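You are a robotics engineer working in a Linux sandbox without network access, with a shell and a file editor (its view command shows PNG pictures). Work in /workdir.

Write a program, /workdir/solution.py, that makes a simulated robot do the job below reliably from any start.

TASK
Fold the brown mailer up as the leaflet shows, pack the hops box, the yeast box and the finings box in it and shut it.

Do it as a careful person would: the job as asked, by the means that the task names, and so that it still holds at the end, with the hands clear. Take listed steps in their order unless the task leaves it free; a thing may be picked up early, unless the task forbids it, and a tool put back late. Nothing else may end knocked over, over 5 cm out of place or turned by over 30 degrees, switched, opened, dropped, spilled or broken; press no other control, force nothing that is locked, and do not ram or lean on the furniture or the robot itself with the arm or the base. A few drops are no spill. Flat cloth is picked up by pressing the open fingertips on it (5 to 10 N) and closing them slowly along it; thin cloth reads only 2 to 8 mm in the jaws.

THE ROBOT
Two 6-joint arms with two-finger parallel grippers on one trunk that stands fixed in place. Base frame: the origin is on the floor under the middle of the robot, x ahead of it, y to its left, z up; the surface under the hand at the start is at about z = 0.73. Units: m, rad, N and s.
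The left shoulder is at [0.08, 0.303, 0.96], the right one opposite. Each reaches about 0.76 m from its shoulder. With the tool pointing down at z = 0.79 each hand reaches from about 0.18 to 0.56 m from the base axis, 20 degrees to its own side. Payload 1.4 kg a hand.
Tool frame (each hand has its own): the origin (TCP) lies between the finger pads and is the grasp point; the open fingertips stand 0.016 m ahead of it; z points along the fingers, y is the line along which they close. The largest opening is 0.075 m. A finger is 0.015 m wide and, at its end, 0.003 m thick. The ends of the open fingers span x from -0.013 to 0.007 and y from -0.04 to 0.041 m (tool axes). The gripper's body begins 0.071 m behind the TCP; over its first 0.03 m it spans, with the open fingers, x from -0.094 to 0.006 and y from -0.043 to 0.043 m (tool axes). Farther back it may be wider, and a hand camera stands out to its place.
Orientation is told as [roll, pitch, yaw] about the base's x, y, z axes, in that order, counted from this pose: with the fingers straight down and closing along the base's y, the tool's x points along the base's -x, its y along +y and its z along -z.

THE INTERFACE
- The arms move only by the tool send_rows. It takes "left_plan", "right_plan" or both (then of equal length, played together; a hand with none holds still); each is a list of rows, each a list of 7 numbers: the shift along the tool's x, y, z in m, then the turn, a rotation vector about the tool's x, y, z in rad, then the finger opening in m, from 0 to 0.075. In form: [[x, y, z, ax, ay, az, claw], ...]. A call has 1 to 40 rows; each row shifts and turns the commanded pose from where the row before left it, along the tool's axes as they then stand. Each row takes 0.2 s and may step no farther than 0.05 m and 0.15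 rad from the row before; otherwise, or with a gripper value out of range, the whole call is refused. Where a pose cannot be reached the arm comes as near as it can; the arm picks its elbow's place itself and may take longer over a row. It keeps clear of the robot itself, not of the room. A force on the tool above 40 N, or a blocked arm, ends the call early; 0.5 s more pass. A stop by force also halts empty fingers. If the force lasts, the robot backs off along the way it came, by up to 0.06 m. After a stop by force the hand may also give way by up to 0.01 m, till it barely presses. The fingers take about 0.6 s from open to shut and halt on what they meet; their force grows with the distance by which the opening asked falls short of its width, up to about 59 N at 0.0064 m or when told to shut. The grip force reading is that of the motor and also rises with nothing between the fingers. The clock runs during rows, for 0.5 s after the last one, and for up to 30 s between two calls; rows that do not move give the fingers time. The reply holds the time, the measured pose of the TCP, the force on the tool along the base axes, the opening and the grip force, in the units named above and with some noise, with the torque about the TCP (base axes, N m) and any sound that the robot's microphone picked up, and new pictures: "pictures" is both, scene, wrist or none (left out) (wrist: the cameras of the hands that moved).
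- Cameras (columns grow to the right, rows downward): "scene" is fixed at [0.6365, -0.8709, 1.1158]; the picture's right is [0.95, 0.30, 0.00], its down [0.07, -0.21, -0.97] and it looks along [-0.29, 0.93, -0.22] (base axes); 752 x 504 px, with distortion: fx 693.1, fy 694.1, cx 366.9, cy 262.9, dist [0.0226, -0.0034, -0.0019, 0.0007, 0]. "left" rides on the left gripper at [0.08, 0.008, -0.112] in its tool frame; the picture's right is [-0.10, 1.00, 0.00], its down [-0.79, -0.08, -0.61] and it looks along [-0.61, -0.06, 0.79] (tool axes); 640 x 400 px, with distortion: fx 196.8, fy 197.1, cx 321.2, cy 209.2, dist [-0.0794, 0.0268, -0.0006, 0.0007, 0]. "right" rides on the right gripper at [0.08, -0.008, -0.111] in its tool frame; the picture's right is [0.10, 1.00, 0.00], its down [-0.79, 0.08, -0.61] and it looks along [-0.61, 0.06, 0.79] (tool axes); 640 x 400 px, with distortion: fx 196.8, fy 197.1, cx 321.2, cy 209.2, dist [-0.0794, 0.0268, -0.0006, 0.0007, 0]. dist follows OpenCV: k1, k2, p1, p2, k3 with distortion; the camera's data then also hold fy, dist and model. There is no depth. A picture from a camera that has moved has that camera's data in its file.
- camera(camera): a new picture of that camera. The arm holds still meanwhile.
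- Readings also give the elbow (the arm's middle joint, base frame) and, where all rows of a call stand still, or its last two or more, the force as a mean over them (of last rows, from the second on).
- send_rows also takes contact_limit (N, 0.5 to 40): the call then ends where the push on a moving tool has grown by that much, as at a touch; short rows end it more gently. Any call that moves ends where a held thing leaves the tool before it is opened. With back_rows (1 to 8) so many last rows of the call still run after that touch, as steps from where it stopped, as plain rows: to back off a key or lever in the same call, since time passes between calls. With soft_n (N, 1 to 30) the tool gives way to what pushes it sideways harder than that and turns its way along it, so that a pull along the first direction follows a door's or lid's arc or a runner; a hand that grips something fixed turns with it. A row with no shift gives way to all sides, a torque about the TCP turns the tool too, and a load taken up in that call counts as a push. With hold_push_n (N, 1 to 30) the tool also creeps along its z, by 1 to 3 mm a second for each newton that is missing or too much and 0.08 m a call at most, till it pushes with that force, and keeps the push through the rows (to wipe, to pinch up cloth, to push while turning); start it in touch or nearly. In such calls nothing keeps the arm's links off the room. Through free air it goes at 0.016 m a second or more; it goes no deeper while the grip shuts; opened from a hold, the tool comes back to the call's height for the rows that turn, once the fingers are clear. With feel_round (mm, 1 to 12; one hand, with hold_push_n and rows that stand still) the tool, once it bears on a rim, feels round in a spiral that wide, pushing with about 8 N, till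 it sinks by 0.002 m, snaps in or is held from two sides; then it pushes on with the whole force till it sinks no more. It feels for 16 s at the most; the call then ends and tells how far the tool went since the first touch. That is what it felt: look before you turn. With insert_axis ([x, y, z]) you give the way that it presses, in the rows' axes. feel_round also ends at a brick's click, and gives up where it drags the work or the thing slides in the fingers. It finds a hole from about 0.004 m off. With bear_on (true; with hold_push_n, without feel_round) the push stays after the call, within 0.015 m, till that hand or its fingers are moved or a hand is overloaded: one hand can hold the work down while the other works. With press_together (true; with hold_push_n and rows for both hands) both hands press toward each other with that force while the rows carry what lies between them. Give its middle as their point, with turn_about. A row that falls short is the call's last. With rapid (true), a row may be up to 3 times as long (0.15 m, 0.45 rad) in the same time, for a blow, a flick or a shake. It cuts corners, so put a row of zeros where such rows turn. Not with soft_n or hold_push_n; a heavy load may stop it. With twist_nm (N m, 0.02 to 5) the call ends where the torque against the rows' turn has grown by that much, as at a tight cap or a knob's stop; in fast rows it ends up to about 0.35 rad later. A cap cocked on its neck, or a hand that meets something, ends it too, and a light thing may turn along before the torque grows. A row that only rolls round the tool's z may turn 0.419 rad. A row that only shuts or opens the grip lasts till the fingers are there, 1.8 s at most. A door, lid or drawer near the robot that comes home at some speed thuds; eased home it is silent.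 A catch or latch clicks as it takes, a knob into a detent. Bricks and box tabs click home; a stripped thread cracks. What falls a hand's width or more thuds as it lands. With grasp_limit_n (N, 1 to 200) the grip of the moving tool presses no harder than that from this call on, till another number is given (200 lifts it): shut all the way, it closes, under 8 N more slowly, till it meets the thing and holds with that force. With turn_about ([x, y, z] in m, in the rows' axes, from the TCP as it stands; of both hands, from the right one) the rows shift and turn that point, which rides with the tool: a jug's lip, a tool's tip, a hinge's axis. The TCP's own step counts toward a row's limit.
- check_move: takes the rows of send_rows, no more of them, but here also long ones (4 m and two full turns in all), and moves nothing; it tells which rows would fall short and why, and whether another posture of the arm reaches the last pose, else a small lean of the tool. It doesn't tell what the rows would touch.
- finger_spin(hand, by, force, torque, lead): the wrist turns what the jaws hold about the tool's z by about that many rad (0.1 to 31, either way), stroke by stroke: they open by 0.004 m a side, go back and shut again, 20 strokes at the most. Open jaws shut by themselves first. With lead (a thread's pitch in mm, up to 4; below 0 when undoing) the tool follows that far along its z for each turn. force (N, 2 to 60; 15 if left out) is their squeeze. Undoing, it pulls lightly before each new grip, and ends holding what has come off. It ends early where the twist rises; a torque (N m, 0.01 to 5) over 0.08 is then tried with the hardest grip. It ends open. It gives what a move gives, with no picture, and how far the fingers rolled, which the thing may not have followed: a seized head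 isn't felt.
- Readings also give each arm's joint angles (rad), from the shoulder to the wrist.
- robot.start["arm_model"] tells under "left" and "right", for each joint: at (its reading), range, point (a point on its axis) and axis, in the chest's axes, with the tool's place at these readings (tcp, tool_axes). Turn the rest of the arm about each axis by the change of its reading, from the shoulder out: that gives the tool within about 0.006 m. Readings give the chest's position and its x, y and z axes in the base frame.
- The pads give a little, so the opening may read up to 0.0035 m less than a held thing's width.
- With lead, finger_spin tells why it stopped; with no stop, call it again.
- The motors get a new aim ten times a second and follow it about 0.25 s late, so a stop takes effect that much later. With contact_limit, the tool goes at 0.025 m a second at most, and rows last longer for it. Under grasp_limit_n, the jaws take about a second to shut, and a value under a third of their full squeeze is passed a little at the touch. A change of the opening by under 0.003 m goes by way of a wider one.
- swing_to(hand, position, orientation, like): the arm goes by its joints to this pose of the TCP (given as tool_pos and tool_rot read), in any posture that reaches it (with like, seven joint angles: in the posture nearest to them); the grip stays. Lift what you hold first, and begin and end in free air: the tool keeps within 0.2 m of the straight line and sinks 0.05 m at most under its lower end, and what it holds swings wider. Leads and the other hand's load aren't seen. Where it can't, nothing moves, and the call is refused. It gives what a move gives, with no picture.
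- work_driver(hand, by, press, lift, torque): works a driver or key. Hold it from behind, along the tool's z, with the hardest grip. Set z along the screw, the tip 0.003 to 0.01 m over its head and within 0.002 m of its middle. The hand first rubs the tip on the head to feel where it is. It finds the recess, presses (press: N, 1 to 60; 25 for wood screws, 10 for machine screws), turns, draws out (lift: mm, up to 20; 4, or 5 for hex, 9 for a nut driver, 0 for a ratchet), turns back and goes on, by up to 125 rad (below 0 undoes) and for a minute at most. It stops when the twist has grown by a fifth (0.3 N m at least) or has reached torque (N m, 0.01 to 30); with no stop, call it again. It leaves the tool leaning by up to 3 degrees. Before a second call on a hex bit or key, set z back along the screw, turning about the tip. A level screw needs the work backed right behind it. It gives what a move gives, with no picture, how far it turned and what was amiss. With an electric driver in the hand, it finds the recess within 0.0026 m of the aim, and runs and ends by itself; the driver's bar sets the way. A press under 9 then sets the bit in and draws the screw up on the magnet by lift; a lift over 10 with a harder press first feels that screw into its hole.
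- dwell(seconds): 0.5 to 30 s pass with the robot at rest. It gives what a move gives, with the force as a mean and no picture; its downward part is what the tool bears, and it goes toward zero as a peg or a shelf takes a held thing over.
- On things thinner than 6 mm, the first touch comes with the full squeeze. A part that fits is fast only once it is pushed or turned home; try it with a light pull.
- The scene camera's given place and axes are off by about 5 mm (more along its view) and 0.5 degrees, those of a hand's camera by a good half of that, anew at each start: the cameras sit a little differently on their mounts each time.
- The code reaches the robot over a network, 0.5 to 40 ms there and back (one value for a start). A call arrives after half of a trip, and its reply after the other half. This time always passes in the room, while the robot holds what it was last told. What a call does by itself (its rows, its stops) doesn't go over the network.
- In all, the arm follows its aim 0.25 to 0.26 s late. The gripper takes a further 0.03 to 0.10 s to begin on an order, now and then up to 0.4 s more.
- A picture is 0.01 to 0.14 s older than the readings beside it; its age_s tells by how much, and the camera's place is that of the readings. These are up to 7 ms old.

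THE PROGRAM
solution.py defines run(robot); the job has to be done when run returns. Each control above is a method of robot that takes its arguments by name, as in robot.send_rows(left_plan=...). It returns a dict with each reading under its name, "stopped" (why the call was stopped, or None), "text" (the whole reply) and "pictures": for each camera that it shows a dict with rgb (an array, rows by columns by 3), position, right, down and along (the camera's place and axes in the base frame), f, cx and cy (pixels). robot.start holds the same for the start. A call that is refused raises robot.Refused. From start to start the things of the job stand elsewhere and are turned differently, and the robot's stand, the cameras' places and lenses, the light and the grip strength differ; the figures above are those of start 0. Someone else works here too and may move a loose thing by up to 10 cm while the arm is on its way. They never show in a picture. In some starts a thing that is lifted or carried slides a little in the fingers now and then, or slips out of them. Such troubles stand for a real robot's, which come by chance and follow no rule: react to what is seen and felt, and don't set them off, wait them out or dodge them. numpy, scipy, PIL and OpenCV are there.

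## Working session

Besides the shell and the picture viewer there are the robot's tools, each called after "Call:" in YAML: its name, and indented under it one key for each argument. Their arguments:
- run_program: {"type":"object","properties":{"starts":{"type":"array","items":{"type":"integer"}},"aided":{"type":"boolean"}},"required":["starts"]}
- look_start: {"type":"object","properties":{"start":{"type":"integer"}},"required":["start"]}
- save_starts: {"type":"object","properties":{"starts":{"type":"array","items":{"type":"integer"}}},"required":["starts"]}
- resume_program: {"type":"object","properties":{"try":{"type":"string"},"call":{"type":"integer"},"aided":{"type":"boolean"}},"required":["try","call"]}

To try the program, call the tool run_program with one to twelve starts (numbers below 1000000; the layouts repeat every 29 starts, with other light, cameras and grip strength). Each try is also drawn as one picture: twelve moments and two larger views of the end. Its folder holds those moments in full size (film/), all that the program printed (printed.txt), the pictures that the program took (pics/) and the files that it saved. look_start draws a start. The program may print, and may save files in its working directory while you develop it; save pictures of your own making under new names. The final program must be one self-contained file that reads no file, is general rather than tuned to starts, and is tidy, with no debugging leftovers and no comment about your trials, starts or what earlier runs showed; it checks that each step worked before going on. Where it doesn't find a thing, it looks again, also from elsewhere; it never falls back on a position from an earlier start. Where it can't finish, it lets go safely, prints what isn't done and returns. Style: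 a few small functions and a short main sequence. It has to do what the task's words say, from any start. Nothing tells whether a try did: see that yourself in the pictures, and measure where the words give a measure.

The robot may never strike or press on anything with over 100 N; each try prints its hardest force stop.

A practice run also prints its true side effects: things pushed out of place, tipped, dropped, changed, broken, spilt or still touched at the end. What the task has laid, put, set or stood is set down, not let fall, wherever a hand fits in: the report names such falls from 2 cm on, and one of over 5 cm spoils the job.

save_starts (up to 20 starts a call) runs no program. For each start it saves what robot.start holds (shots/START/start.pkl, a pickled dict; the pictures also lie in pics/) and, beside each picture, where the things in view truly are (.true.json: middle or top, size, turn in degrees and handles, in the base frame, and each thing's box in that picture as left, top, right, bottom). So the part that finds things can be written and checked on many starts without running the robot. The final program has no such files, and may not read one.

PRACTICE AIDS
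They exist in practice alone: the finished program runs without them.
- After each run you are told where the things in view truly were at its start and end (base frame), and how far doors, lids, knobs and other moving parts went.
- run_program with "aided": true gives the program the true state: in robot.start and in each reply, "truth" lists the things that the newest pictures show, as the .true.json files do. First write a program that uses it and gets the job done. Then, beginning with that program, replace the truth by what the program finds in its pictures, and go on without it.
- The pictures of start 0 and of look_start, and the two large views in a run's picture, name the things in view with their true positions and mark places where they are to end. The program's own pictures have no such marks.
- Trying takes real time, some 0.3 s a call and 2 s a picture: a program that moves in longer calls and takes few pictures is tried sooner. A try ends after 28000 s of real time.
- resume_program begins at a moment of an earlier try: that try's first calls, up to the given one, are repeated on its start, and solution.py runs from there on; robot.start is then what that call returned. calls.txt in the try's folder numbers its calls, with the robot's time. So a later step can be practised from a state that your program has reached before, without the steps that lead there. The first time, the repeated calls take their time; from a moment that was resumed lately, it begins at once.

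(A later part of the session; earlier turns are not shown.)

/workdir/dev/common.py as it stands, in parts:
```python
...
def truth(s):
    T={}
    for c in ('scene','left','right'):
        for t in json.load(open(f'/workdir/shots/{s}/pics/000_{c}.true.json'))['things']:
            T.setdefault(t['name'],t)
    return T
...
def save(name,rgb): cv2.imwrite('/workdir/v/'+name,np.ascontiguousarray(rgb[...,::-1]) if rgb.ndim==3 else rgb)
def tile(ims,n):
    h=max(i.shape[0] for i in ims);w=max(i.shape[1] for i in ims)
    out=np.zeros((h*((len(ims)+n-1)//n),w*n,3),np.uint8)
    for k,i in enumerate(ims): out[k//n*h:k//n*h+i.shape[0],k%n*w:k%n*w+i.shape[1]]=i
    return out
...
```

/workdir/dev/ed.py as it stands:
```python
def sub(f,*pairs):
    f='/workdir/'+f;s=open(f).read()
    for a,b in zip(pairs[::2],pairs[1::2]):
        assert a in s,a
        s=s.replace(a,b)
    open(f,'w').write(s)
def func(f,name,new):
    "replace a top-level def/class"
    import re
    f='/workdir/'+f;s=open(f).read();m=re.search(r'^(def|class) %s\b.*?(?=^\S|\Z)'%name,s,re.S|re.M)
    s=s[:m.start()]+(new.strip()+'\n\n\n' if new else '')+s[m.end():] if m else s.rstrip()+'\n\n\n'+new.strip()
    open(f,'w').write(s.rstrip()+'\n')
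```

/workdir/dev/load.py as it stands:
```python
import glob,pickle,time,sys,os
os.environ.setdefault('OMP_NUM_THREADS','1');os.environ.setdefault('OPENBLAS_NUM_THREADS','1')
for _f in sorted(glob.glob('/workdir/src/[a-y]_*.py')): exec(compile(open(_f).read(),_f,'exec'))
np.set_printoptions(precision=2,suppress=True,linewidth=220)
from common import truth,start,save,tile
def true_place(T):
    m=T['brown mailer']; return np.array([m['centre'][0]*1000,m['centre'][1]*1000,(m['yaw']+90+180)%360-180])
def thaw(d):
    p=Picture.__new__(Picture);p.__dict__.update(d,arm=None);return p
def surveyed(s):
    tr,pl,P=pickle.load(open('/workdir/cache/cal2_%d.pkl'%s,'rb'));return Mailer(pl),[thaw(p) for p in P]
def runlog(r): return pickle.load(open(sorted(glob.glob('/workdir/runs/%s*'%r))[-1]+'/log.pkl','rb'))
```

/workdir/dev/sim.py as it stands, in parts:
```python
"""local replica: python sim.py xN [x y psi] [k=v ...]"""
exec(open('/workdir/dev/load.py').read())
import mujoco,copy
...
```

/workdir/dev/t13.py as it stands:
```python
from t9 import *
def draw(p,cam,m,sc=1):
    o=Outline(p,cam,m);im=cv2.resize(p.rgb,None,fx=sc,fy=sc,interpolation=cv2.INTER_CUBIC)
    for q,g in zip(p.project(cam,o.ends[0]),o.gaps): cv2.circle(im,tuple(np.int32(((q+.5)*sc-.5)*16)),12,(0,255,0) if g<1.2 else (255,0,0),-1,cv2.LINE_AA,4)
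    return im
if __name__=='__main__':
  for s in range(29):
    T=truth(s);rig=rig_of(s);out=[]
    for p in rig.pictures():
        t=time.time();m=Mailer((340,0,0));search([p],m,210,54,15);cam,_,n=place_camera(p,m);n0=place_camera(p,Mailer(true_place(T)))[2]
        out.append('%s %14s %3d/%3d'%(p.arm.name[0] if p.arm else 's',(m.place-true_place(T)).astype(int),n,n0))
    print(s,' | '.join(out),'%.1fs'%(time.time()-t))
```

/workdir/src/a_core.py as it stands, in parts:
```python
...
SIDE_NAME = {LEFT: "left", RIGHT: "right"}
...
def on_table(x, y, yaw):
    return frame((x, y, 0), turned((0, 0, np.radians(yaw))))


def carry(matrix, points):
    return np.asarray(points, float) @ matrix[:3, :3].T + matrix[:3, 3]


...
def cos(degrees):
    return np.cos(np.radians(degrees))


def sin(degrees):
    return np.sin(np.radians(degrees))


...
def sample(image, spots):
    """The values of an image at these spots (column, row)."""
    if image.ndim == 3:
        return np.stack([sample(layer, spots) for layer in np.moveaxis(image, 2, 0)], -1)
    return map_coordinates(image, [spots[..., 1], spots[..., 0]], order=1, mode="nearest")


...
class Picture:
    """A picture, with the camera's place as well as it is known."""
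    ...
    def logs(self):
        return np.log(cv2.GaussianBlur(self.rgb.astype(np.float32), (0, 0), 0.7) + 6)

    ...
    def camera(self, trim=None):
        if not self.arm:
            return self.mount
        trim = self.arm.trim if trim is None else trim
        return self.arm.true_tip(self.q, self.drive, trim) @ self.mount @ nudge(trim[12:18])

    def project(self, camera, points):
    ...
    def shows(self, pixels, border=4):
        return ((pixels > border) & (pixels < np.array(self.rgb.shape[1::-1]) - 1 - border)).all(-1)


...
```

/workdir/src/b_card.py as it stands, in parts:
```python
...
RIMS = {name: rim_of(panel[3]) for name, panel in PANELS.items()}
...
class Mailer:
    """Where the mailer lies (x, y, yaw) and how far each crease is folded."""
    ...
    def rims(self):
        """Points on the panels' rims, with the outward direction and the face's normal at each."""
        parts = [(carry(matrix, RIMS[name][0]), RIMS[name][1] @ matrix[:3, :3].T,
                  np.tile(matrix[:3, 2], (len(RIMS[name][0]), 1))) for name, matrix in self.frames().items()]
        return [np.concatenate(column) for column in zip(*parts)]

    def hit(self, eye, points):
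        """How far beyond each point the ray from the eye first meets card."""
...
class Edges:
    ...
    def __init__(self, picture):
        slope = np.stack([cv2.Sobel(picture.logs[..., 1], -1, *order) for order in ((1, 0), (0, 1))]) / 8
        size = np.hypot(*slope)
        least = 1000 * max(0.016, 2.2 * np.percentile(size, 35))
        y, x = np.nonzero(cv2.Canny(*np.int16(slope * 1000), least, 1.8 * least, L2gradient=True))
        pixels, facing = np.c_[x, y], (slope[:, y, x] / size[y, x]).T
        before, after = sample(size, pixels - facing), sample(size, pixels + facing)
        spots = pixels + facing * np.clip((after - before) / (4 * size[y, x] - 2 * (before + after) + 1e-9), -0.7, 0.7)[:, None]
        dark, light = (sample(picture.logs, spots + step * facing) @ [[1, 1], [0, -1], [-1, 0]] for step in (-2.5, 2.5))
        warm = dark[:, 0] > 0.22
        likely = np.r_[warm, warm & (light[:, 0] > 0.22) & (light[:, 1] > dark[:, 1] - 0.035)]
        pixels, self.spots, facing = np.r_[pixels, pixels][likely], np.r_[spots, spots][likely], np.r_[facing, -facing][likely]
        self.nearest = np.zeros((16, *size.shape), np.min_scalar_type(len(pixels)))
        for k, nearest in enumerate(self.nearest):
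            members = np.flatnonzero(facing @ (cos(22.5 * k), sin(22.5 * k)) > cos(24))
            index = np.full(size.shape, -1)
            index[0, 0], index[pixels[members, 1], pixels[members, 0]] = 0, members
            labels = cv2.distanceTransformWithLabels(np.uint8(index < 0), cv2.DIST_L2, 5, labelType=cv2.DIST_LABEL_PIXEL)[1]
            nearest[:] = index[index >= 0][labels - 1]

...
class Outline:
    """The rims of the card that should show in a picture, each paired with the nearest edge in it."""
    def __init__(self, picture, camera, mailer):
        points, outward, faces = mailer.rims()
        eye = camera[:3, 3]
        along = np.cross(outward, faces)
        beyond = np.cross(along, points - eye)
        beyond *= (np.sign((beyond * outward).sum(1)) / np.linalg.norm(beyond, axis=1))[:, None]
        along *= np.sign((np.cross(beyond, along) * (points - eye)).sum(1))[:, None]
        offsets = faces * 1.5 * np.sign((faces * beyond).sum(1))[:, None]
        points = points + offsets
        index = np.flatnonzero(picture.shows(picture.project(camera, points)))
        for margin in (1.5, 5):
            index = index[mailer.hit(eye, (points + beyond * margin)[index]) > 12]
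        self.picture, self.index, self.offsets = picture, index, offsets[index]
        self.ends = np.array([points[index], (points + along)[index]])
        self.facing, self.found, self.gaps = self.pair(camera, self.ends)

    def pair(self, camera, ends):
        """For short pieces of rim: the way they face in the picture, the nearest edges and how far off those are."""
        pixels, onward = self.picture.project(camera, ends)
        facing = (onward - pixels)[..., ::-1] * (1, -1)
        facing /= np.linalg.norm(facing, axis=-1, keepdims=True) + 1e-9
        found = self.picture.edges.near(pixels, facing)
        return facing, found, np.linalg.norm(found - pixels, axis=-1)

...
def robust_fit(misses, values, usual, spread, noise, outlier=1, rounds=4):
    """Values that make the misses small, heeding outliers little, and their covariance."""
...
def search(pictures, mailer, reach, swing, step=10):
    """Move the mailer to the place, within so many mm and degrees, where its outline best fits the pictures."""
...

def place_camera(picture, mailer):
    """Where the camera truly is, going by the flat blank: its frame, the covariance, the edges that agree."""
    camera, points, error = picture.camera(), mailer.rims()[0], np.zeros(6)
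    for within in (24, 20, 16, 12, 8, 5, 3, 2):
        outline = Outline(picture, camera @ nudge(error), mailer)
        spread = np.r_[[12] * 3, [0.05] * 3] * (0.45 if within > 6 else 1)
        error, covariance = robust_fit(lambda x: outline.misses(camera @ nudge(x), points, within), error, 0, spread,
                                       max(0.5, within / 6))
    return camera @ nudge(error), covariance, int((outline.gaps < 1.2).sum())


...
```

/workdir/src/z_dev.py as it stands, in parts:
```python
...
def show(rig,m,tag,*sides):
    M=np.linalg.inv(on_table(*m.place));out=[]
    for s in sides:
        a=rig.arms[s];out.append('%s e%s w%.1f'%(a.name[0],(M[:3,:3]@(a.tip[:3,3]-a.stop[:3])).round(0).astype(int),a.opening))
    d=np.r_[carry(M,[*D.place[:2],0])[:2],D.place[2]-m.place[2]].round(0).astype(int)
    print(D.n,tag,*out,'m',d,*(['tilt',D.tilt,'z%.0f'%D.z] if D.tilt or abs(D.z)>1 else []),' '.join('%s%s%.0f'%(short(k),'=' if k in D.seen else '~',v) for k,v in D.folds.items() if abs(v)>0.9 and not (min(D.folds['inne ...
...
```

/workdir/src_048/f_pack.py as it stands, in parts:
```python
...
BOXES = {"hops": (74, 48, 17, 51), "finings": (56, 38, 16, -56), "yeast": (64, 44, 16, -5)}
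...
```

View /workdir/v/a.png

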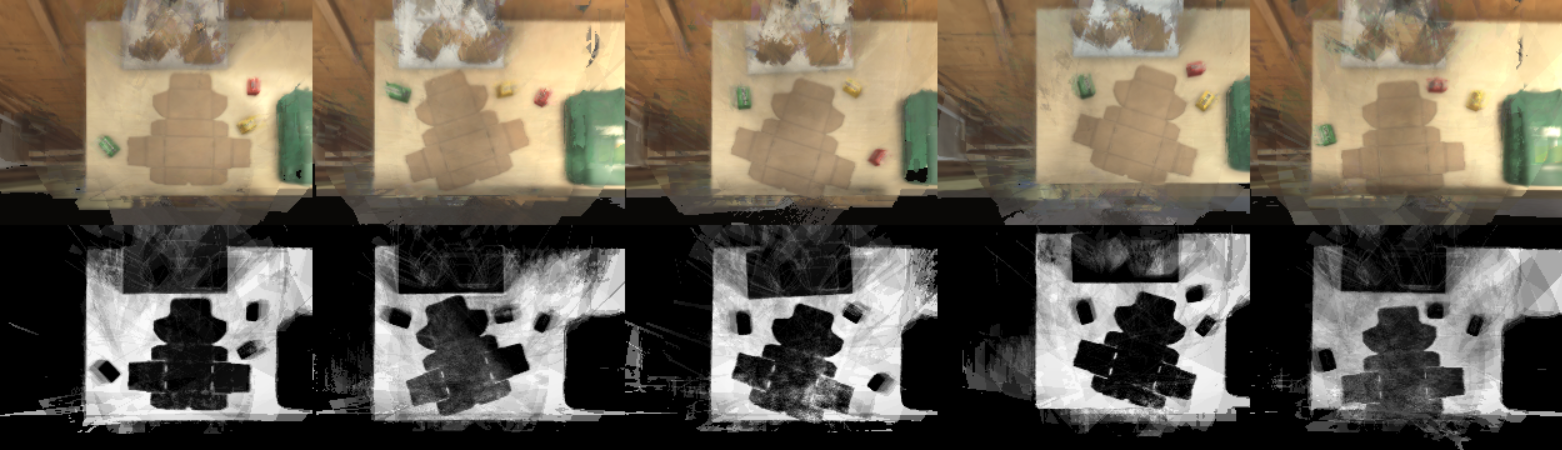

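```bash
cd /workdir/dev && cat > t15.py <<'E'
from load import *
ims=[]
for s in (3,5,12,14,21):
    m,P=surveyed(s);T=truth(s);Pn,O,_=m.rims();k=np.isinf(m.hit(np.array([400,0,1e5]),Pn+O*20));ring=(Pn+O*20)[k];tones=[]
    for p in P:
        q=p.project(p.camera(),ring);c=sample(p.logs,q[p.shows(q)]);tones.append(np.median(c[c[:,0]-c[:,2]>.18],0))
    tones=np.array(tones);C=np.array([[0,1,0],[1,-1,0],[0,1,-1]]).T
    print(s,(tones[::2]@C).mean(0),(tones[::2]@C).std(0),(tones[1::2]@C).mean(0))
    for n,(l,w,h,_) in BOXES.items():
        t=T[n+' box'];F=on_table(*np.array(t['centre'][:2])*1000,t['yaw']);i=int(F[1,3]<0);out=[]
        for j in (22,24,26):
            p=P[j+i];q=p.project(p.camera(),carry(F,[0,0,h]));ims.append(cv2.resize(cv2.getRectSubPix(p.rgb,(70,70),tuple(q)),None,fx=2,fy=2,interpolation=cv2.INTER_CUBIC))
            X=carry(F,[(a*(l/2-4),b*(w/2-4),h) for a in (-1,-.5,0,.5,1) for b in (-1,1)]);out.append(np.median((sample(p.logs,p.project(p.camera(),X))-tones[i::2].mean(0))@C,0).round(2))
        print('   ',n,*out)
save('a.png',tile(ims,9))
E
python t15.py
```

```text
3 [5.0213 0.0754 0.2124] [0.0943 0.0055 0.0041] [5.0094 0.163  0.255 ]
    hops [-0.56 -0.17 -0.01] [-0.13  0.05  0.02] [-0.25  0.05  0.01]
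    finings [-0.07  0.25 -0.07] [ 0.27 -0.    0.  ] [-0.37  0.46 -0.07]
    yeast [-1.21 -0.01 -0.11] [-0.06  0.07  0.04] [0.13 0.06 0.61]
5 [4.9854 0.1345 0.3042] [0.0766 0.0121 0.0152] [5.0014 0.1522 0.3013]
    hops [-0.17 -0.3   0.14] [-0.02 -0.01 -0.  ] [-0.38 -0.46  0.24]
    finings [-0.26  0.25 -0.07] [ 0.15 -0.    0.03] [-0.49  0.49 -0.07]
    yeast [0.14 0.05 0.36] [0.05 0.08 0.51] [0.13 0.06 0.38]
12 [4.7208 0.1333 0.257 ] [0.1188 0.0075 0.0131] [5.0112 0.0963 0.2204]
    hops [-0.29 -0.26  0.13] [-0.3  -0.37  0.19] [-0.39 -0.29  0.22]
    finings [-0.4   0.25 -0.08] [-0.33  0.05 -0.  ] [-0.16  0.04  0.01]
    yeast [0.09 0.06 0.31] [0.03 0.07 0.36] [0.01 0.07 0.35]
14 [4.9576 0.1637 0.2814] [0.0725 0.0041 0.0079] [4.9975 0.1921 0.2679]
    hops [-0.41 -0.32  0.16] [-0.53 -0.37  0.14] [-0.49 -0.36  0.16]
    finings [-0.32  0.27 -0.03] [-0.47  0.58 -0.1 ] [-0.49  0.44 -0.05]
    yeast [-0.88 -0.03 -0.07] [-0.02  0.07  0.04] [0.18 0.04 0.47]
21 [4.8667 0.1848 0.2759] [0.0581 0.0051 0.0067] [4.9593 0.2252 0.3197]
    hops [-0.86 -0.04 -0.09] [-0.37  0.09  0.02] [-0.11 -0.    0.01]
    finings [-0.4   0.44 -0.05] [-0.5   0.6  -0.06] [-0.37  0.41 -0.03]
    yeast [0.06 0.03 0.15] [ 0.35 -0.01  0.  ] [0.26 0.03 0.42]
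```

View /workdir/v/a.png

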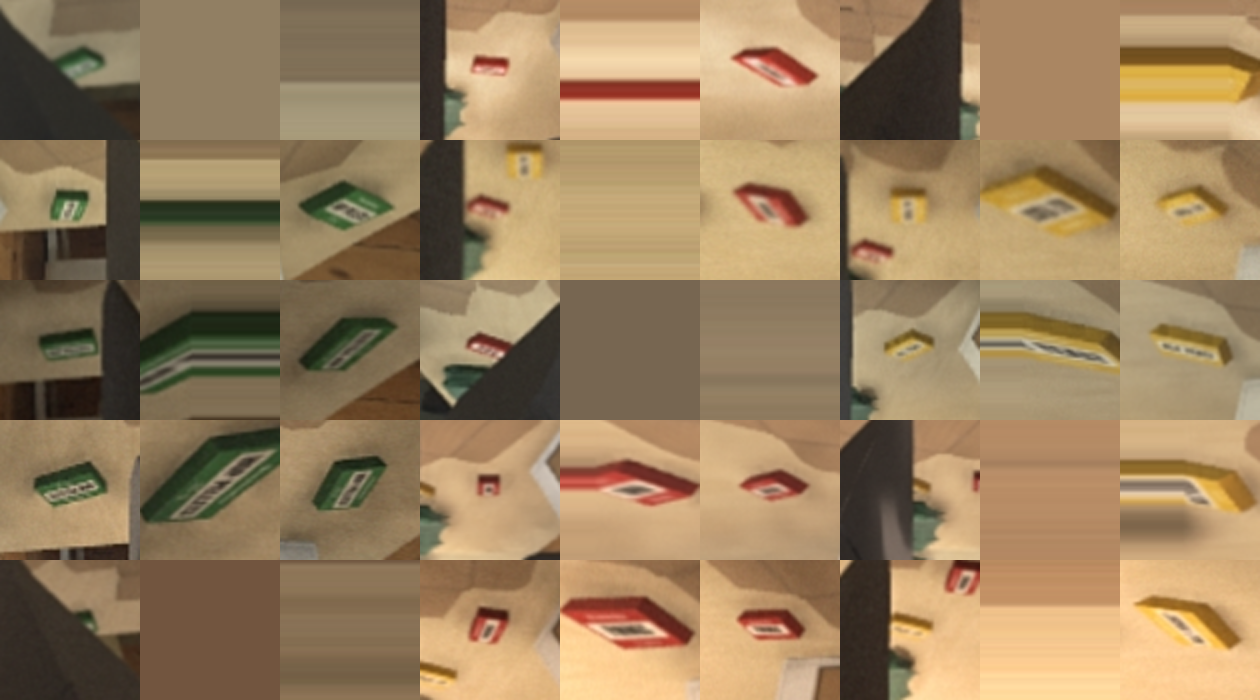

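```bash
cd /workdir/dev && python - <<'E'
from load import *
m,P=surveyed(12);T=truth(12)
for j in (24,25): print(P[j].camera()[:3,3],P[j].camera()[:3,2],P[j].project(P[j].camera(),np.array([497,172,17.])))
save('a.png',cv2.resize(tile([P[j].rgb for j in (24,25,26,27)],2),None,fx=.7,fy=.7))
E
```

```text
[ 346.8638 -300.8245  273.2981] [ 0.8825  0.0628 -0.4661] [647.7697 123.8618]
[342.4633 253.8838 274.1362] [ 0.8849 -0.0488 -0.4633] [261.2192  98.6765]
```

View /workdir/v/a.png

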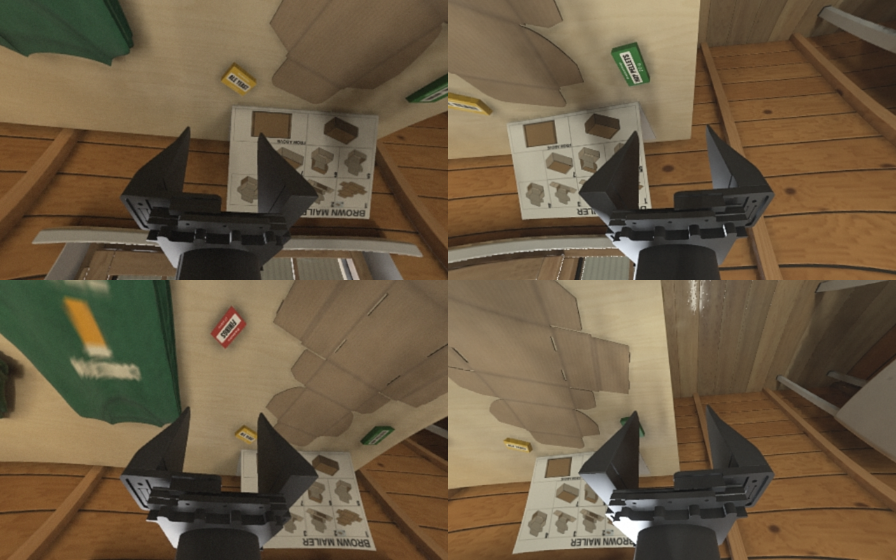

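```bash
cd /workdir && cat > src/c_things.py <<'E'


# ---------------------------------------------------------------- seeing the table and the boxes

GRID = np.stack(np.meshgrid(np.arange(0, 900, 5.0), np.arange(-600, 650, 5.0), 0, indexing="ij"), -1)[:, :, 0]
CORNERS = np.array([(x, y, z) for z in (0, 1) for x, y in ((-0.5, -0.5), (0.5, -0.5), (0.5, 0.5), (-0.5, 0.5))])
BOX_SIZE = {"hops": (74, 48, 17), "finings": (56, 38, 16), "yeast": (64, 44, 16)}


def grown(cells, mm):
    return cv2.distanceTransform(np.uint8(~cells), cv2.DIST_L2, 5) * 5 <= mm


def cells_under(points):
    """The cells of the grid within the hull of some points."""
    hull = cv2.convexHull(np.int32(np.round((np.asarray(points)[:, 1::-1] - GRID[0, 0, 1::-1]) / 5)))
    return cv2.fillConvexPoly(np.zeros(GRID.shape[:2], np.uint8), hull, 1) > 0


def cells_under_blank(place):
    return np.any([cells_under(carry(on_table(*place), points)) for points, _ in RIMS.values()], axis=0)


def tints(picture):
    """How much redder than green, and how much greener than blue, each pixel is."""
    return picture.logs[..., :2] - picture.logs[..., 1:]


def map_table(rig, mailer, pictures):
    """The cells where bare table shows. Each arm learns the table's tint in its camera."""
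    blank = cells_under_blank(mailer.place)
    around = grown(blank, 35) & ~grown(blank, 10)
    bare, seen, table_tints = 0.0, 0.5, {arm: [] for arm in rig.arms.values()}
    for picture in pictures:
        camera = picture.camera()
        pixels = picture.project(camera, GRID)
        tint, shade = sample(cv2.blur(tints(picture), (3, 3)), pixels), sample(picture.logs[..., 1], pixels)
        shown = picture.shows(pixels) & (np.linalg.norm(GRID - camera[:3, 3], axis=2) < 3 * camera[2, 3])
        warm = tint.sum(2) > 0.18
        table = around & shown & warm
        if table.sum() > 100:
            table_tints[picture.arm].append(np.median(tint[table], axis=0))
            light = shade > np.median(shade[table]) - 0.65
            bare += shown & light & (np.abs(tint - table_tints[picture.arm][-1]) < (0.045, 0.09)).all(2)
            seen += shown & (light | warm)
    for arm, found in table_tints.items():
        arm.table_tint = np.median(found, axis=0)
    return cv2.medianBlur(np.uint8(bare / seen > 0.45), 5) > 0


def fit_box(picture, name, patch, floor):
    """The place at which a box covers a patch of pixels best, and by about how many mm that is in doubt."""
    camera = picture.camera()
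    ways = np.array([cos(np.arange(0, 360, 15)), sin(np.arange(0, 360, 15))])

    def misses(values):
        corners = carry(on_table(*values[:3]), CORNERS * BOX_SIZE[name]) + (0, 0, floor)
        return (picture.project(camera, corners) @ ways).max(0) + values[3] - (patch @ ways).max(0)

    ray = camera[:3, :3] @ np.r_[cv2.undistortPoints(patch.mean(0), picture.lens, picture.distortion).ravel(), 1]
    distance = (camera[2, 3] - floor - 10) / max(-ray[2], 1e-3)
    scale = distance * np.linalg.norm(ray) / picture.lens[0, 0]
    guesses = [np.r_[(camera[:3, 3] + ray * distance)[:2], yaw, 0] for yaw in (0, 45, 90, 135)]
    fits = [robust_fit(misses, guess, guess, np.array([30, 30, 30, 0.15]), 0.5, 4, rounds=5)[0] for guess in guesses]
    best = min(fits, key=lambda values: np.linalg.norm(misses(values)))
    return best[:3], scale * np.hypot(np.sqrt(np.mean(misses(best) ** 2)), 0.5)


def spot_box(pictures, name, floor=0):
    """The place (x, y, yaw) of a box, from the picture that shows it best; None if none shows it whole."""
    fits = [(None, 1.9)]
    for picture in pictures:
        red, yellow = np.moveaxis(tints(picture) - picture.arm.table_tint, 2, 0)
        green = (red < -0.2) & (yellow > -0.12)
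        colours = {"hops": green, "finings": red - np.maximum(yellow, 0) > 0.24, "yeast": yellow - 1.2 * np.abs(red) > 0.14}
        count, labels, stats, _ = cv2.connectedComponentsWithStats(cv2.morphologyEx(np.uint8(colours[name]), cv2.MORPH_CLOSE, np.ones((3, 3))))
        for label in np.flatnonzero((stats[:, 4] > 90) & (stats[:, 4] < 20000)):
            patch = np.argwhere(labels == label)[:, ::-1]
            beside = cv2.dilate(np.uint8(labels == label), np.ones((13, 13))) > (labels == label)
            if picture.shows(patch, 1).all() and green[beside].mean() < 0.3:
                fits.append(fit_box(picture, name, patch, floor))
    D.fits = fits
    return min(fits, key=lambda fit: fit[1])[0]
E
cd dev && python - <<'E'
from ed import *
sub('dev/load.py','''def thaw(d):
    p=Picture.__new__(Picture);p.__dict__.update(d,arm=None);return p''','''class FA: pass
class D: pass
class RIG: arms={1:FA(),-1:FA()}
class Frozen(Picture):
    def camera(s): return s.mount
def thaw(d):
    p=Frozen.__new__(Frozen);p.__dict__.update(d,arm={'left':RIG.arms[1],'right':RIG.arms[-1]}.get(d['name']));return p''')
E
cat > t16.py <<'E'
from load import *
def tb(T,n): t=T[n+' box'];return np.r_[np.array(t['centre'][:2])*1000,t['yaw']]
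def err(p,t): e=p-t;e[2]=(e[2]+90)%180-90;return e
if __name__=='__main__':
 for s in eval(sys.argv[1]):
    m,P=surveyed(s);T=truth(s);map_table(RIG,m,P)
    for n in BOX_SIZE:
        t=time.time();p=spot_box(P,n);F=[(round(d,1),err(q,tb(T,n))) for q,d in D.fits[1:]];F.sort(key=lambda f:f[0])
        good=[f for f in F if abs(f[1]).max()<8];bad=[f for f in F if abs(f[1]).max()>=8]
        print(s,n,'%.1fs'%(time.time()-t),F[0][1].round(1),[float(f[0]) for f in good[:6]],len(good),'bad',*['%.1f%s'%(d,e.astype(int)) for d,e in bad[:3]])
E
python t16.py 3,5,12,14,21
```

```text
3 hops 0.5s [-1.9  2.2  0.9] [1.1, 1.4, 1.4, 1.4, 1.5, 1.5] 12 bad 2.1[-2 10  4] 3.2[ 0 13 18] 3.8[ 0  8 12]
3 finings 0.3s [ 3.   1.6 -0.1] [1.6, 1.6, 1.6, 1.8, 1.9, 2.0] 9 bad 2.8[ 4  1 -9] 2.9[  3   0 -14] 3.2[ 5 -3 39]
3 yeast 0.4s [2.3 1.  0.9] [1.2, 1.5, 1.5, 1.5, 1.6, 1.7] 14 bad 1.8[ 2 -8 -1] 14.3[-17 -15 -11] 19.3[33 32 64]
5 hops 0.4s [1.5 0.7 1.5] [1.7, 2.0, 2.1, 2.2, 2.4, 2.7] 11 bad 2.7[ 7 17  2] 8.9[ 12 -15 -55] 9.4[-9  4 24]
5 finings 0.3s [ 0.9 -1.2  0.3] [1.1, 1.3, 1.5, 1.6, 1.6, 1.7] 10 bad 2.1[ 6 -9 -4] 3.2[  3  -9 -13] 3.3[-2 -9 -6]
5 yeast 0.4s [1.1 1.  0.4] [1.0, 1.3, 1.3, 1.4, 1.4, 1.6] 13 bad 2.0[ 4 -8  0] 2.0[ 4 -8  2] 2.0[ 0 -8  0]
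12 hops 0.5s [ 0.1 -0.7 -0.4] [1.4, 1.4, 1.4, 1.5, 1.5, 1.6] 14 bad 2.9[  4  10 -11] 3.2[ 5  6 11] 3.5[ 2  2 11]
12 finings 0.2s [-1.2 -0.4 -0.4] [1.0, 1.2, 1.3, 1.3, 2.2, 2.3] 9 bad 4.2[  8  -7 -47]
12 yeast 0.3s [-0.3 -0.4 -0.6] [1.1, 1.2, 1.3, 1.6, 1.7, 1.7] 12 bad 3.3[  0  -2 -13] 4.2[-3  0 -8] 4.5[-8  2 30]
14 hops 0.5s [ 0.9  1.3 -0.7] [1.4, 1.5, 1.5, 1.6, 1.7, 1.9] 17 bad 4.9[ 3 -3 22] 5.5[-304 -619   53] 5.7[  2  -3 -12]
14 finings 0.3s [-0.6  0.2  1. ] [1.3, 1.4, 1.5, 1.8, 2.1, 2.2] 11 bad 3.2[0 2 8] 5.6[-7 -1 27]
14 yeast 0.2s [ 1.5 -0.2 -0.9] [1.2, 1.3, 1.5, 2.0, 2.1, 2.1] 7 bad 2.6[ 2 -4 -8] 9.7[-11  -5 -32] 414.7[   455 -18250    -73]
21 hops 0.5s [3.5 1.4 0.6] [1.3, 1.5, 1.5, 1.8, 2.4, 2.9] 9 bad 3.2[ 3 10 12] 3.8[  2  20 -17] 4.0[  1   9 -14]
21 finings 0.3s [ 0.8 -2.1 -3.1] [1.2, 1.3, 1.3, 1.3, 1.6, 1.7] 15 bad 3.5[-2 -8 86] 5.1[ 8  1 45] 5.6[ -4 -13  41]
21 yeast 0.3s [-1.1 -2.2  0.6] [1.1, 1.3, 1.3, 1.4, 1.5, 2.2] 9 bad 1.5[ 3 -9 -3] 2.0[ 0 -9  0] 2.9[  0  -8 -11]
```

```bash
cd /workdir/dev && python - <<'E'
from ed import *
sub('src/c_things.py','(None, 1.9)','(None, 2.8)')
sub('src/b_card.py','''        self.facing, self.found, self.gaps = self.pair(camera, self.ends)
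''','''        self.facing, self.found, self.gaps = self.pair(camera, self.ends)
        self.lengths = np.minimum(np.linalg.norm(np.subtract(*picture.project(camera, self.ends)), axis=1) * 2, 1)
''','''def place_camera(''','''def support(pictures, mailer, blur=1.5):
    """How much of the outline finds an edge in the pictures, and how much of it should show."""
    outlines = [Outline(picture, picture.camera(), mailer) for picture in pictures]
    return np.sum([(outline.lengths @ np.exp(-(outline.gaps / blur) ** 2 / 2), outline.lengths.sum()) for outline in outlines], 0)


def merit(pictures, mailer, blur=1.5):
    return support(pictures, mailer, blur) @ (1, -0.35)


def refine(pictures, mailer, names):
    """Adjust the mailer's place and these folds till its outline lies on the edges near by."""
    def posed(values):
        return Mailer(values[:3], mailer.folds | dict(zip(names, values[3:])))

    def misses(values):
        points = posed(values).rims()[0]
        return np.concatenate([outline.misses(camera, points, within) for outline, camera in zip(outlines, cameras)])

    values = usual = np.r_[mailer.place, [mailer.folds[name] for name in names]]
    cameras = [picture.camera() for picture in pictures]
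    for within in (6, 4, 2.5):
        outlines = [Outline(picture, camera, posed(values)) for picture, camera in zip(pictures, cameras)]
        values, _ = robust_fit(misses, values, usual, np.full(len(values), 5.0), within / 3, rounds=2)
    return posed(values)


def track(pictures, mailer, ranges, reach=40):
    """The mailer as the pictures show it, within reach of where it was and with folds within these ranges."""
    mailer = Mailer(mailer.place, mailer.folds)
    search(pictures, mailer, reach, 0.4 * min(reach, 100), 8)
    for blur in (2.5, 1.5):
        mailer = refine(pictures, mailer, ranges)
        for name, (low, high) in ranges.items():
            options = [Mailer(mailer.place, mailer.folds | {name: angle}) for angle in np.arange(low, high, 4)]
            mailer = max(options + [mailer], key=lambda option: merit(pictures, option, blur))
    return refine(pictures, mailer, ranges)


def place_camera(''')
E
cat > t17.py <<'E'
from load import *
from t13 import draw
def short(k): return k[:2].upper() if isinstance(k,str) else SIDE_NAME[k[1]][0]+''.join(w[0] for w in k[0].split())
rng=np.random.default_rng(0);ims=[]
for r,cs in (('039',(29,37,57,81)),('043',(103,125)),('044',(149,155)),('048',(-1,))):
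    L=runlog(r)
    for e in L:
        if e['n'] in cs or -1 in cs and e is L[-1]:
            P=[thaw(p) for p in e['pictures'] if p['name']!='scene'];t=Mailer(e['place'],e['folds']);m=Mailer(t.place+rng.normal(size=3)*(12,12,4),t.folds)
            R={k:(v-30,v+30) for k,v in t.folds.items() if (abs(v)>3 or k in('lid','tuck')) and (k[0] not in('outer','top','inner') and ('ear' not in k[0] or t.folds['outer',k[1]]<45))}
            for k in R: m.folds[k]+=rng.normal()*5
            t0=time.time();m=track(P,m,R);s=support(P,m)
            print(e['n'],'%.1fs'%(time.time()-t0),'%.2f of %d'%(s[0]/s[1],s[1]),(m.place-t.place).round(1),*['%s%+.0f'%(short(k),m.folds[k]-t.folds[k]) for k in R])
            ims+=[draw(p,p.camera(),m,2)[100:560,400:880][::-1,::-1] for p in P[:1]]
save('a.png',tile(ims,3))
E
python t17.py
```

```text
29 1.0s 0.66 of 498 [-2.4 -0.2 -0.4] BA-23 LI+8 TU+22
37 1.3s 0.65 of 502 [-1.   0.6  0.2] FR-0 BA-0 LI+25 TU-33
57 1.3s 0.71 of 702 [-1.6  1.5 -0.5] FR-0 BA-1 LI+2 TU+3
81 2.3s 0.70 of 773 [-2.1 -0.3 -0.1] FR-2 BA-0 LI+4 TU-9 lfe-1 lbe-1 rfe-1 rbe-2
103 1.8s 0.64 of 711 [-0.5 -1.4 -0.9] FR-2 BA-1 LI+2 TU+6 rfe-4 rbe-3
125 1.3s 0.69 of 726 [-0.7  1.1 -0.5] FR+0 BA-6 LI+10 TU-7
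149 1.4s 0.70 of 676 [-2.2  0.6 -0.1] FR-0 BA-1 LI+1 TU-2
155 1.8s 0.67 of 647 [-2.   0.2  0.4] FR-0 BA+0 LI-0 TU-1 lw+1 rw-3
173 1.6s 0.85 of 551 [-10.8   5.8  -0.2] FR+1 BA-0 LI-3 TU-2 lw-25 rw-17
```

View /workdir/v/a.png

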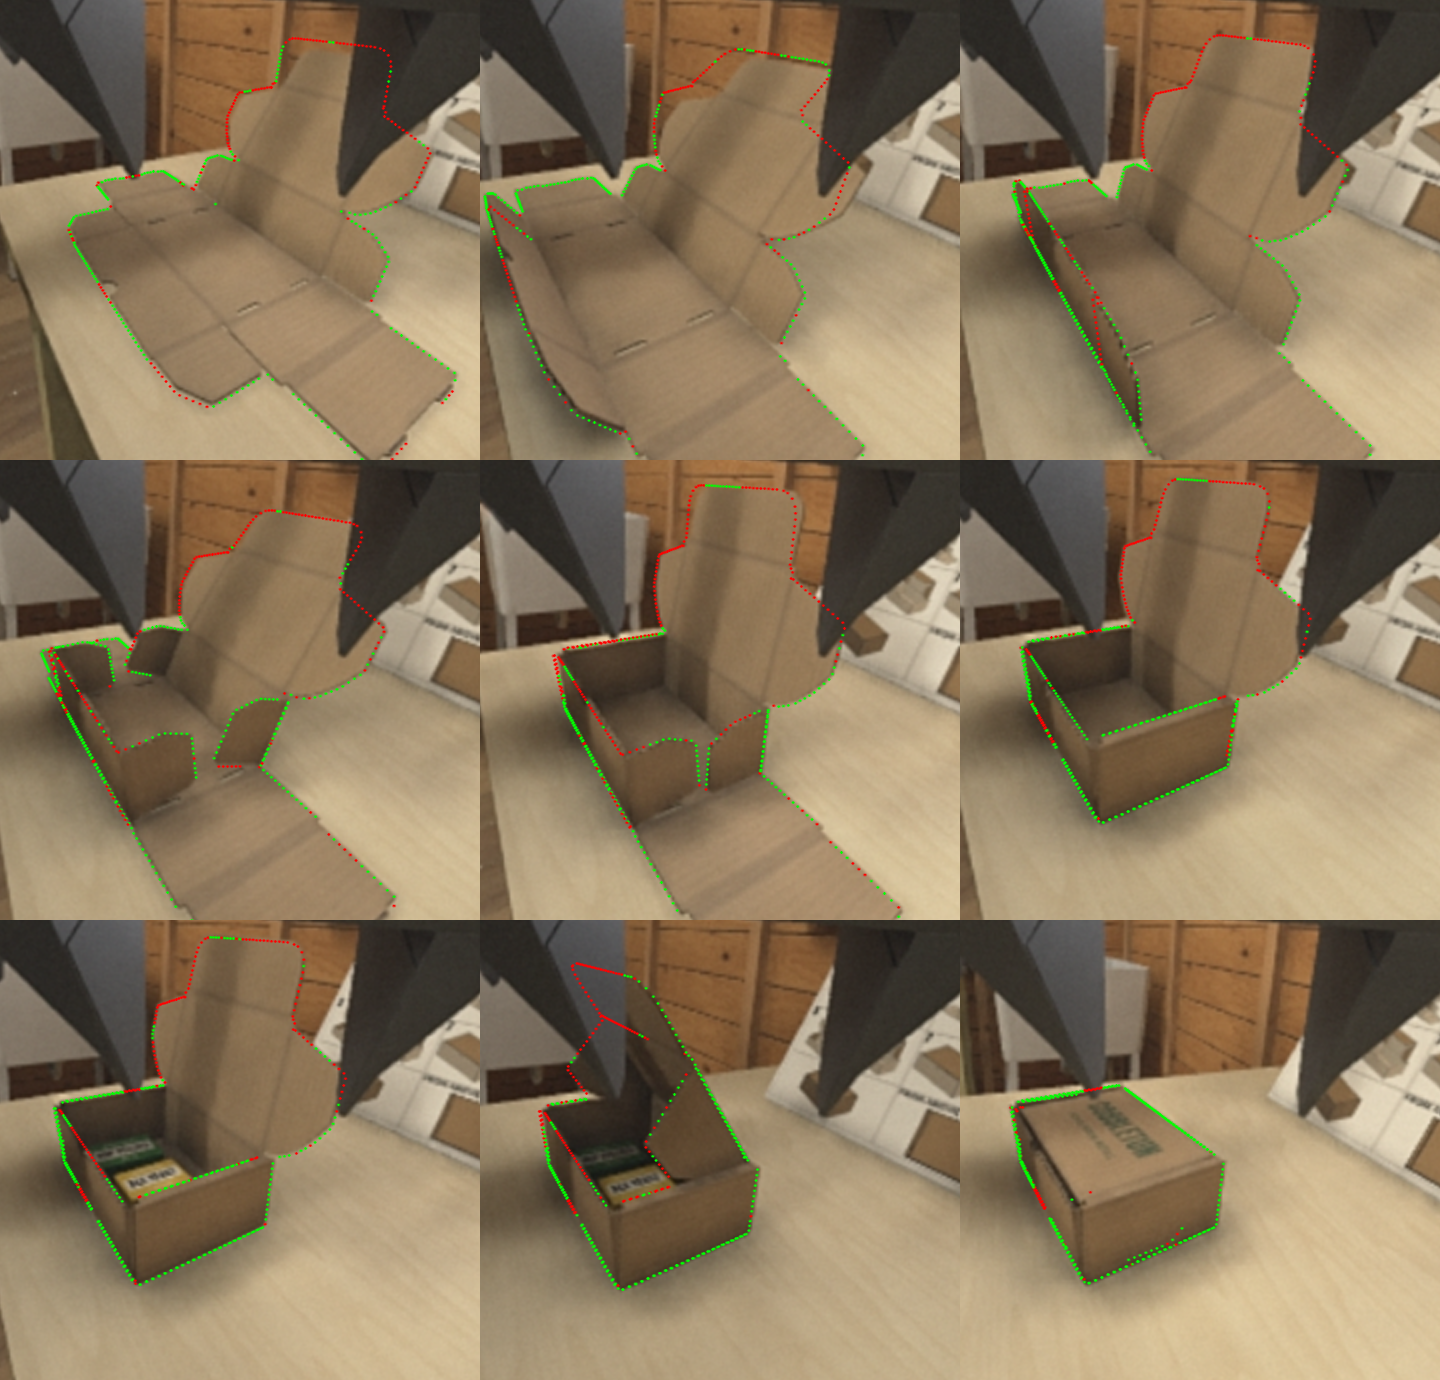

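```bash
cd /workdir/dev && python - <<'E'
from ed import *
sub('src/b_card.py','''        slope = np.stack([cv2.Sobel(picture.logs[..., 1], -1, *order) for order in ((1, 0), (0, 1))]) / 8''','''        shade = picture.logs[..., 1:].mean(2)
        slope = np.stack([cv2.Sobel(shade, -1, 1, 0), cv2.Sobel(shade, -1, 0, 1)]) / 8''',
'''(light[:, 1] > dark[:, 1] - 0.035)''','''(np.abs(dark[:, 1] - light[:, 1] - 0.08) > 0.045)''')
E
python t17.py
```

```text
29 1.0s 0.74 of 492 [-2.5 -0.4 -0.5] BA-22 LI+2 TU-0
37 1.3s 0.74 of 506 [-0.8  0.9  0.2] FR-1 BA+1 LI+3 TU+0
57 1.3s 0.79 of 701 [-1.5  1.6 -0.5] FR-0 BA-1 LI+2 TU+0
81 2.2s 0.77 of 777 [-2.  -0.7 -0.1] FR-1 BA-0 LI+1 TU-1 lfe-1 lbe-2 rfe-0 rbe-2
103 1.7s 0.74 of 712 [-0.3 -1.6 -1. ] FR-2 BA-1 LI+2 TU-1 rfe-4 rbe-3
125 1.2s 0.81 of 677 [-0.7  1.3 -0.4] FR+0 BA-2 LI+3 TU+0
149 1.2s 0.76 of 720 [-2.1  0.8 -0.1] FR+0 BA-5 LI+8 TU-4
155 1.6s 0.69 of 649 [-2.  -0.1  0.3] FR+1 BA+0 LI-0 TU-0 lw+0 rw-3
173 1.6s 0.85 of 555 [-10.8   5.8  -0.2] FR+1 BA+0 LI-3 TU-2 lw-24 rw-27
```

```bash
cd /workdir && cut -c1-170 runs/039_start6/printed.txt; cut -c1-170 runs/043_start6/printed.txt; cut -c1-170 runs/048_start6/printed.txt
```

```text
6 look m [-62  42   2] 
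10 lifted l e[-3 -2 -3] w60.3 m [0 1 0] lw=35
12 wing m [ 0  1 -1] lw=12
16 pinched l e[ 4  2 -1] w2.2 m [0 1 0] BA=50 LI=11 lw=16
22 over [-2.5, 3.8, 11.1] l e[-7  0  1] w2.2 m [-6  1  1] BA~50 LI=-33 lbe=-6 lw=-15 rbe=-6
25 look m [ 5  1 -2] BA~88 LI~-10 lbe~-1 rbe=-1
29 look m [70  4  2] BA~88 LI~-10 lbe=-1 rbe~-1
kept 29
31 tipped l e[-1  1  0] w0.0 m [3 0 0] tilt 18 z20 BA=64 LI=-12 lbe=-1 rbe~-1
32 pinched r e[5 2 5] w8.5 m [ 4  0 -2] tilt 11 z12 FR=29 BA=58 LI=-13 lbe=-1 rbe~-1
34 bent r e[12  6  0] w2.2 m [23  8  0] tilt 9 z11 FR=94 BA=59 LI~-13 lbe~-1 rbe=-1
37 look m [-21   1   0] FR~53 BA~61 LI~-13 lbe~-1 rbe=-1
kept 37
40 lid held l e[ 0  2 -4] w2.2 m [-1 -7  1] FR~53 BA=89 LI=-7 TU=1 lbe=-1 rbe~-1
kept 40
   #41 right hand out of reach, approached as far as the arm can: row 12 (row 12: the arm would meet the robot's body; short by 0.027 m and 0.0 rad)
44 over [-4.8, -0.5, 4.7] r e[-6 -3 -3] w0.0 l e[-1  2 -4] w2.2 m [ 1 -7  1] FR=136 BA=90 LI=-9 TU=1 lfe=-2 lbe=-1 rfe=-2 rbe=-1
45 stood m [ 0 -7  1] FR=80 BA=90 LI=-9 TU=1 lfe=-1 lbe=-1 rfe=-1 rbe~-1
kept 45
49 over [-3.8, -0.8, 6.2] r e[-3 -3 -3] w0.0 l e[-1  2 -4] w2.2 m [ 1 -7  1] FR=139 BA=91 LI=-9 TU=1 lfe=-6 lbe=-1 rfe=-6 rbe=-1
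50 stood m [ 0 -7  1] FR=82 BA=91 LI=-9 TU=1 lfe=-1 lbe=-1 rfe=-1 rbe~-1
kept 50
54 over [-3.8, 0.5, 8.1] r e[ 0 -1 -4] w0.0 l e[-2  2 -4] w2.2 m [ 0 -7  1] FR=142 BA=91 LI=-10 lfe=-11 lbe=-1 rfe=-11 rbe=-1
55 stood m [ 0 -7  1] FR=84 BA=91 LI=-10 lfe=-1 lbe=-1 rfe=-1 rbe~-1
kept 55
57 look m [ 0 -6  1] FR~84 BA~77 LI~-10 lfe=-1 lbe~-1 rfe=-1 rbe=-1
kept 57
62 ear r e[2 4 3] w0.0 m [0 0 0] FR=84 BA=68 LI=-10 lfe=-1 lbe=-1 rfe=-1 rbe=157
66 ear r e[0 1 0] w1.9 m [ 0  0 -1] FR=84 BA=68 LI~-10 lfe=-1 lbe=-1 rfe=160 rbe=92
69 look m [0 0 0] FR~84 BA~68 LI~-10 lfe=-1 lbe~-1 rfe=95 rbe=92
kept 69
74 ear l e[0 0 0] w0.0 m [0 0 0] FR=84 BA=68 LI~-11 lfe=-1 lbe=154 rfe=95 rbe=92
78 ear l e[1 0 0] w2.2 m [-1  0  0] FR=83 BA=68 LI~-11 lfe=158 lbe=90 rfe=95 rbe=92
81 look m [-1  0  0] FR~83 BA~68 LI~-11 lfe=93 lbe=90 rfe=95 rbe=92
kept 81
86 tilted r e[0 1 0] w2.2 m [ 4  1 -1] tilt 8 z15 FR~83 BA=90 LI=-10 lfe=93 lbe~90 rfe=94 rbe=92 ro=8
88 under r e[-1  1 -2] w2.2 m [3 3 1] FR=83 BA=92 LI=-10 lfe=93 lbe=90 lo=22 li=9 rfe=94 rbe=92
90 pinch l e[3 2 2] w8.9 m [3 3 1] FR=84 BA=91 LI=-9 lfe=90 lbe=90 lo=90 lt=71 li=109 lw=-2 rfe~94 rbe=92
91 down [-4.1, 1.4, 27.3] l e[ 2  4 -1] w8.9 m [3 3 1] FR=84 BA=91 LI=-8 lfe=90 lbe=90 lo=90 lt=72 li=108 lw=-2 rfe~94 rbe=92
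92 free l e[ 6 -4  0] w39.6 m [3 3 1] FR=84 BA=91 LI=-9 lfe=90 lbe=90 lo=90 lt=72 li=107 lw=-2 rfe~94 rbe~92
   #94 heard: click, click
96 top [-1.1, 0.9, 12.3] l e[-2  1  0] w0.0 m [3 3 1] FR=84 BA=91 LI=-9 lfe=90 lbe=90 lo=90 lt=81 li=99 lw=-2 rfe~94 rbe~92
100 top [-1.4, 0.3, 18.5] l e[-3  1 -1] w0.0 m [3 3 1] FR=84 BA=91 LI=-9 lfe=90 lbe=90 lo=90 lt=85 li=95 lw=-2 rfe~94 rbe~92
101 free l e[ 0  0 -1] w0.0 m [3 3 1] FR=84 BA~91 LI=-9 lfe=90 lbe=90 lo=90 lt=85 li=94 lw=-2 rfe~94 rbe=92
103 look m [3 2 1] FR~84 BA~91 LI~-11 lfe=90 lbe~90 lo=90 lt=85 li=94 lw=-2 rfe=94 rbe=92
kept 103
106 lid held l e[ 2  2 -3] w2.2 m [5 1 1] FR=84 BA=91 LI=-9 lfe=90 lbe~90 lo=90 lt=85 li=94 lw=2 rfe=94 rbe~92
kept 106
108 tilted l e[ 0  1 -2] w2.2 m [6 2 2] tilt 8 z15 FR~84 BA=91 LI=-11 lfe=90 lbe~90 lo=90 lt=85 li=94 lw=2 rfe~94 rbe~92
110 under l e[ 1  1 -2] w2.2 m [ 2 -1  0] FR~84 BA=91 LI=-9 lfe~90 lbe~90 lo~90 lt=85 li=94 lw=2 rfe=94 rbe=91 ro=22 rt=10 ri=9
112 pinch r e[4 4 7] w20.7 m [ 2 -1  0] FR=84 BA=91 LI=-9 lfe~90 lbe~90 lo~90 lt=85 li=94 lw=2 rfe=92 rbe~91 ro=90 rt=83 ri=82
113 down [2.0, 0.3, 6.7] r e[ 0  0 -4] w9.2 m [ 2 -1  0] FR=84 BA=91 LI=-10 lfe~90 lbe~90 lo~90 lt=85 li~94 lw=2 rfe=90 rbe=90 ro=90 rt=73 ri=107
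114 free r e[8 7 2] w40.0 m [ 2 -1  0] FR=84 BA~91 LI=-10 lfe~90 lbe~90 lo~90 lt=85 li~94 lw=2 rfe=90 rbe=90 ro=90 rt=74 ri=105
   #116 heard: click, click
118 top [-1.7, -1.5, 9.1] r e[-2  0  0] w0.0 m [ 2 -1  0] FR=84 BA~91 LI=-9 lfe~90 lbe~90 lo~90 lt=85 li~94 lw=2 rfe=90 rbe=90 ro=90 rt=81 ri=99
122 top [-1.6, -0.3, 14.9] r e[-2  0 -1] w0.0 m [ 2 -1  0] FR=84 BA~91 LI=-9 lfe~90 lbe~90 lo~90 lt=85 li~94 lw=2 rfe=90 rbe=90 ro=90 rt=84 ri=96
123 free r e[0 2 0] w0.0 m [ 2 -1  0] FR=84 BA~91 LI=-10 lfe~90 lbe~90 lo~90 lt=85 li~94 lw=2 rfe=90 rbe=90 ro=90 rt=84 ri=96
125 look m [3 2 0] FR~84 BA~91 LI~-11 lfe=90 lbe~90 lo=90 lt=85 li=94 lw=1 rfe=90 rbe=90 ro=90 rt=84 ri=96
kept 125
157 wing held r e[-1  1 -1] w61.8 m [-2  1 -1] FR=84 BA=91 LI=30 lw=86 rw=86
   #158 left hand out of reach, approached as far as the arm can: row 11 (row 11: joint 4 at its end (1 is at the shoulder); short by 0.008 m and 0.035 rad)
159 tuck 40 l e[-19   0   2] w74.0 r e[-4  0 -5] w59.9 m [-13  -2   6] FR=84 BA=91 LI=32 TU=37 lw=87 rw=90
160 tuck 70 l e[-19   1  -2] w74.0 r e[-4  0 -5] w60.3 m [-12  -1   5] FR=84 BA=91 LI=32 TU=70 lw=87 rw=90
161 tuck 110 l e[-10   3  -2] w54.4 r e[-2 -1 -6] w60.3 m [-5 -1  2] FR=84 BA~91 LI=33 TU=108 lw=87 rw=87
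162 tuck 132 l e[-3  1  2] w37.7 r e[-2 -1 -6] w60.3 m [-3 -2  1] FR=84 BA~91 LI=33 TU=133 lw=87 rw=87
165 alone l e[-3 -3  2] w38.1 m [ 4 -5  9] FR=84 BA=91 LI=32 TU=132 lw=87 rw=87
166 lid 55 l e[-14   0  -1] w36.6 m [ 4 -5  9] FR=84 BA=91 LI=57 TU=131 lw=88 rw=88
167 lid 71 l e[-6 -2  3] w47.7 m [ 4 -5  9] FR=84 BA=91 LI=68 TU=115 lw=89 rw=89
168 pressed [1.2, 0.1, 6.4] l e[ 1 -2  4] w69.9 m [ 4 -5  9] FR=84 BA=91 LI=90 TU~115 lw=89 rw=89
170 free l e[-7  1  1] w69.9 m [ 4 -5  9] FR=84 BA=91 LI=90 TU~115 lw=89 rw=89
171 look m [ 4 -5  9] FR=84 BA=91 LI=90 TU=89 lw~89 rw~89
173 look m [0 0 0] FR=84 BA=91 LI=90 TU=89 lw~89 rw~89
```

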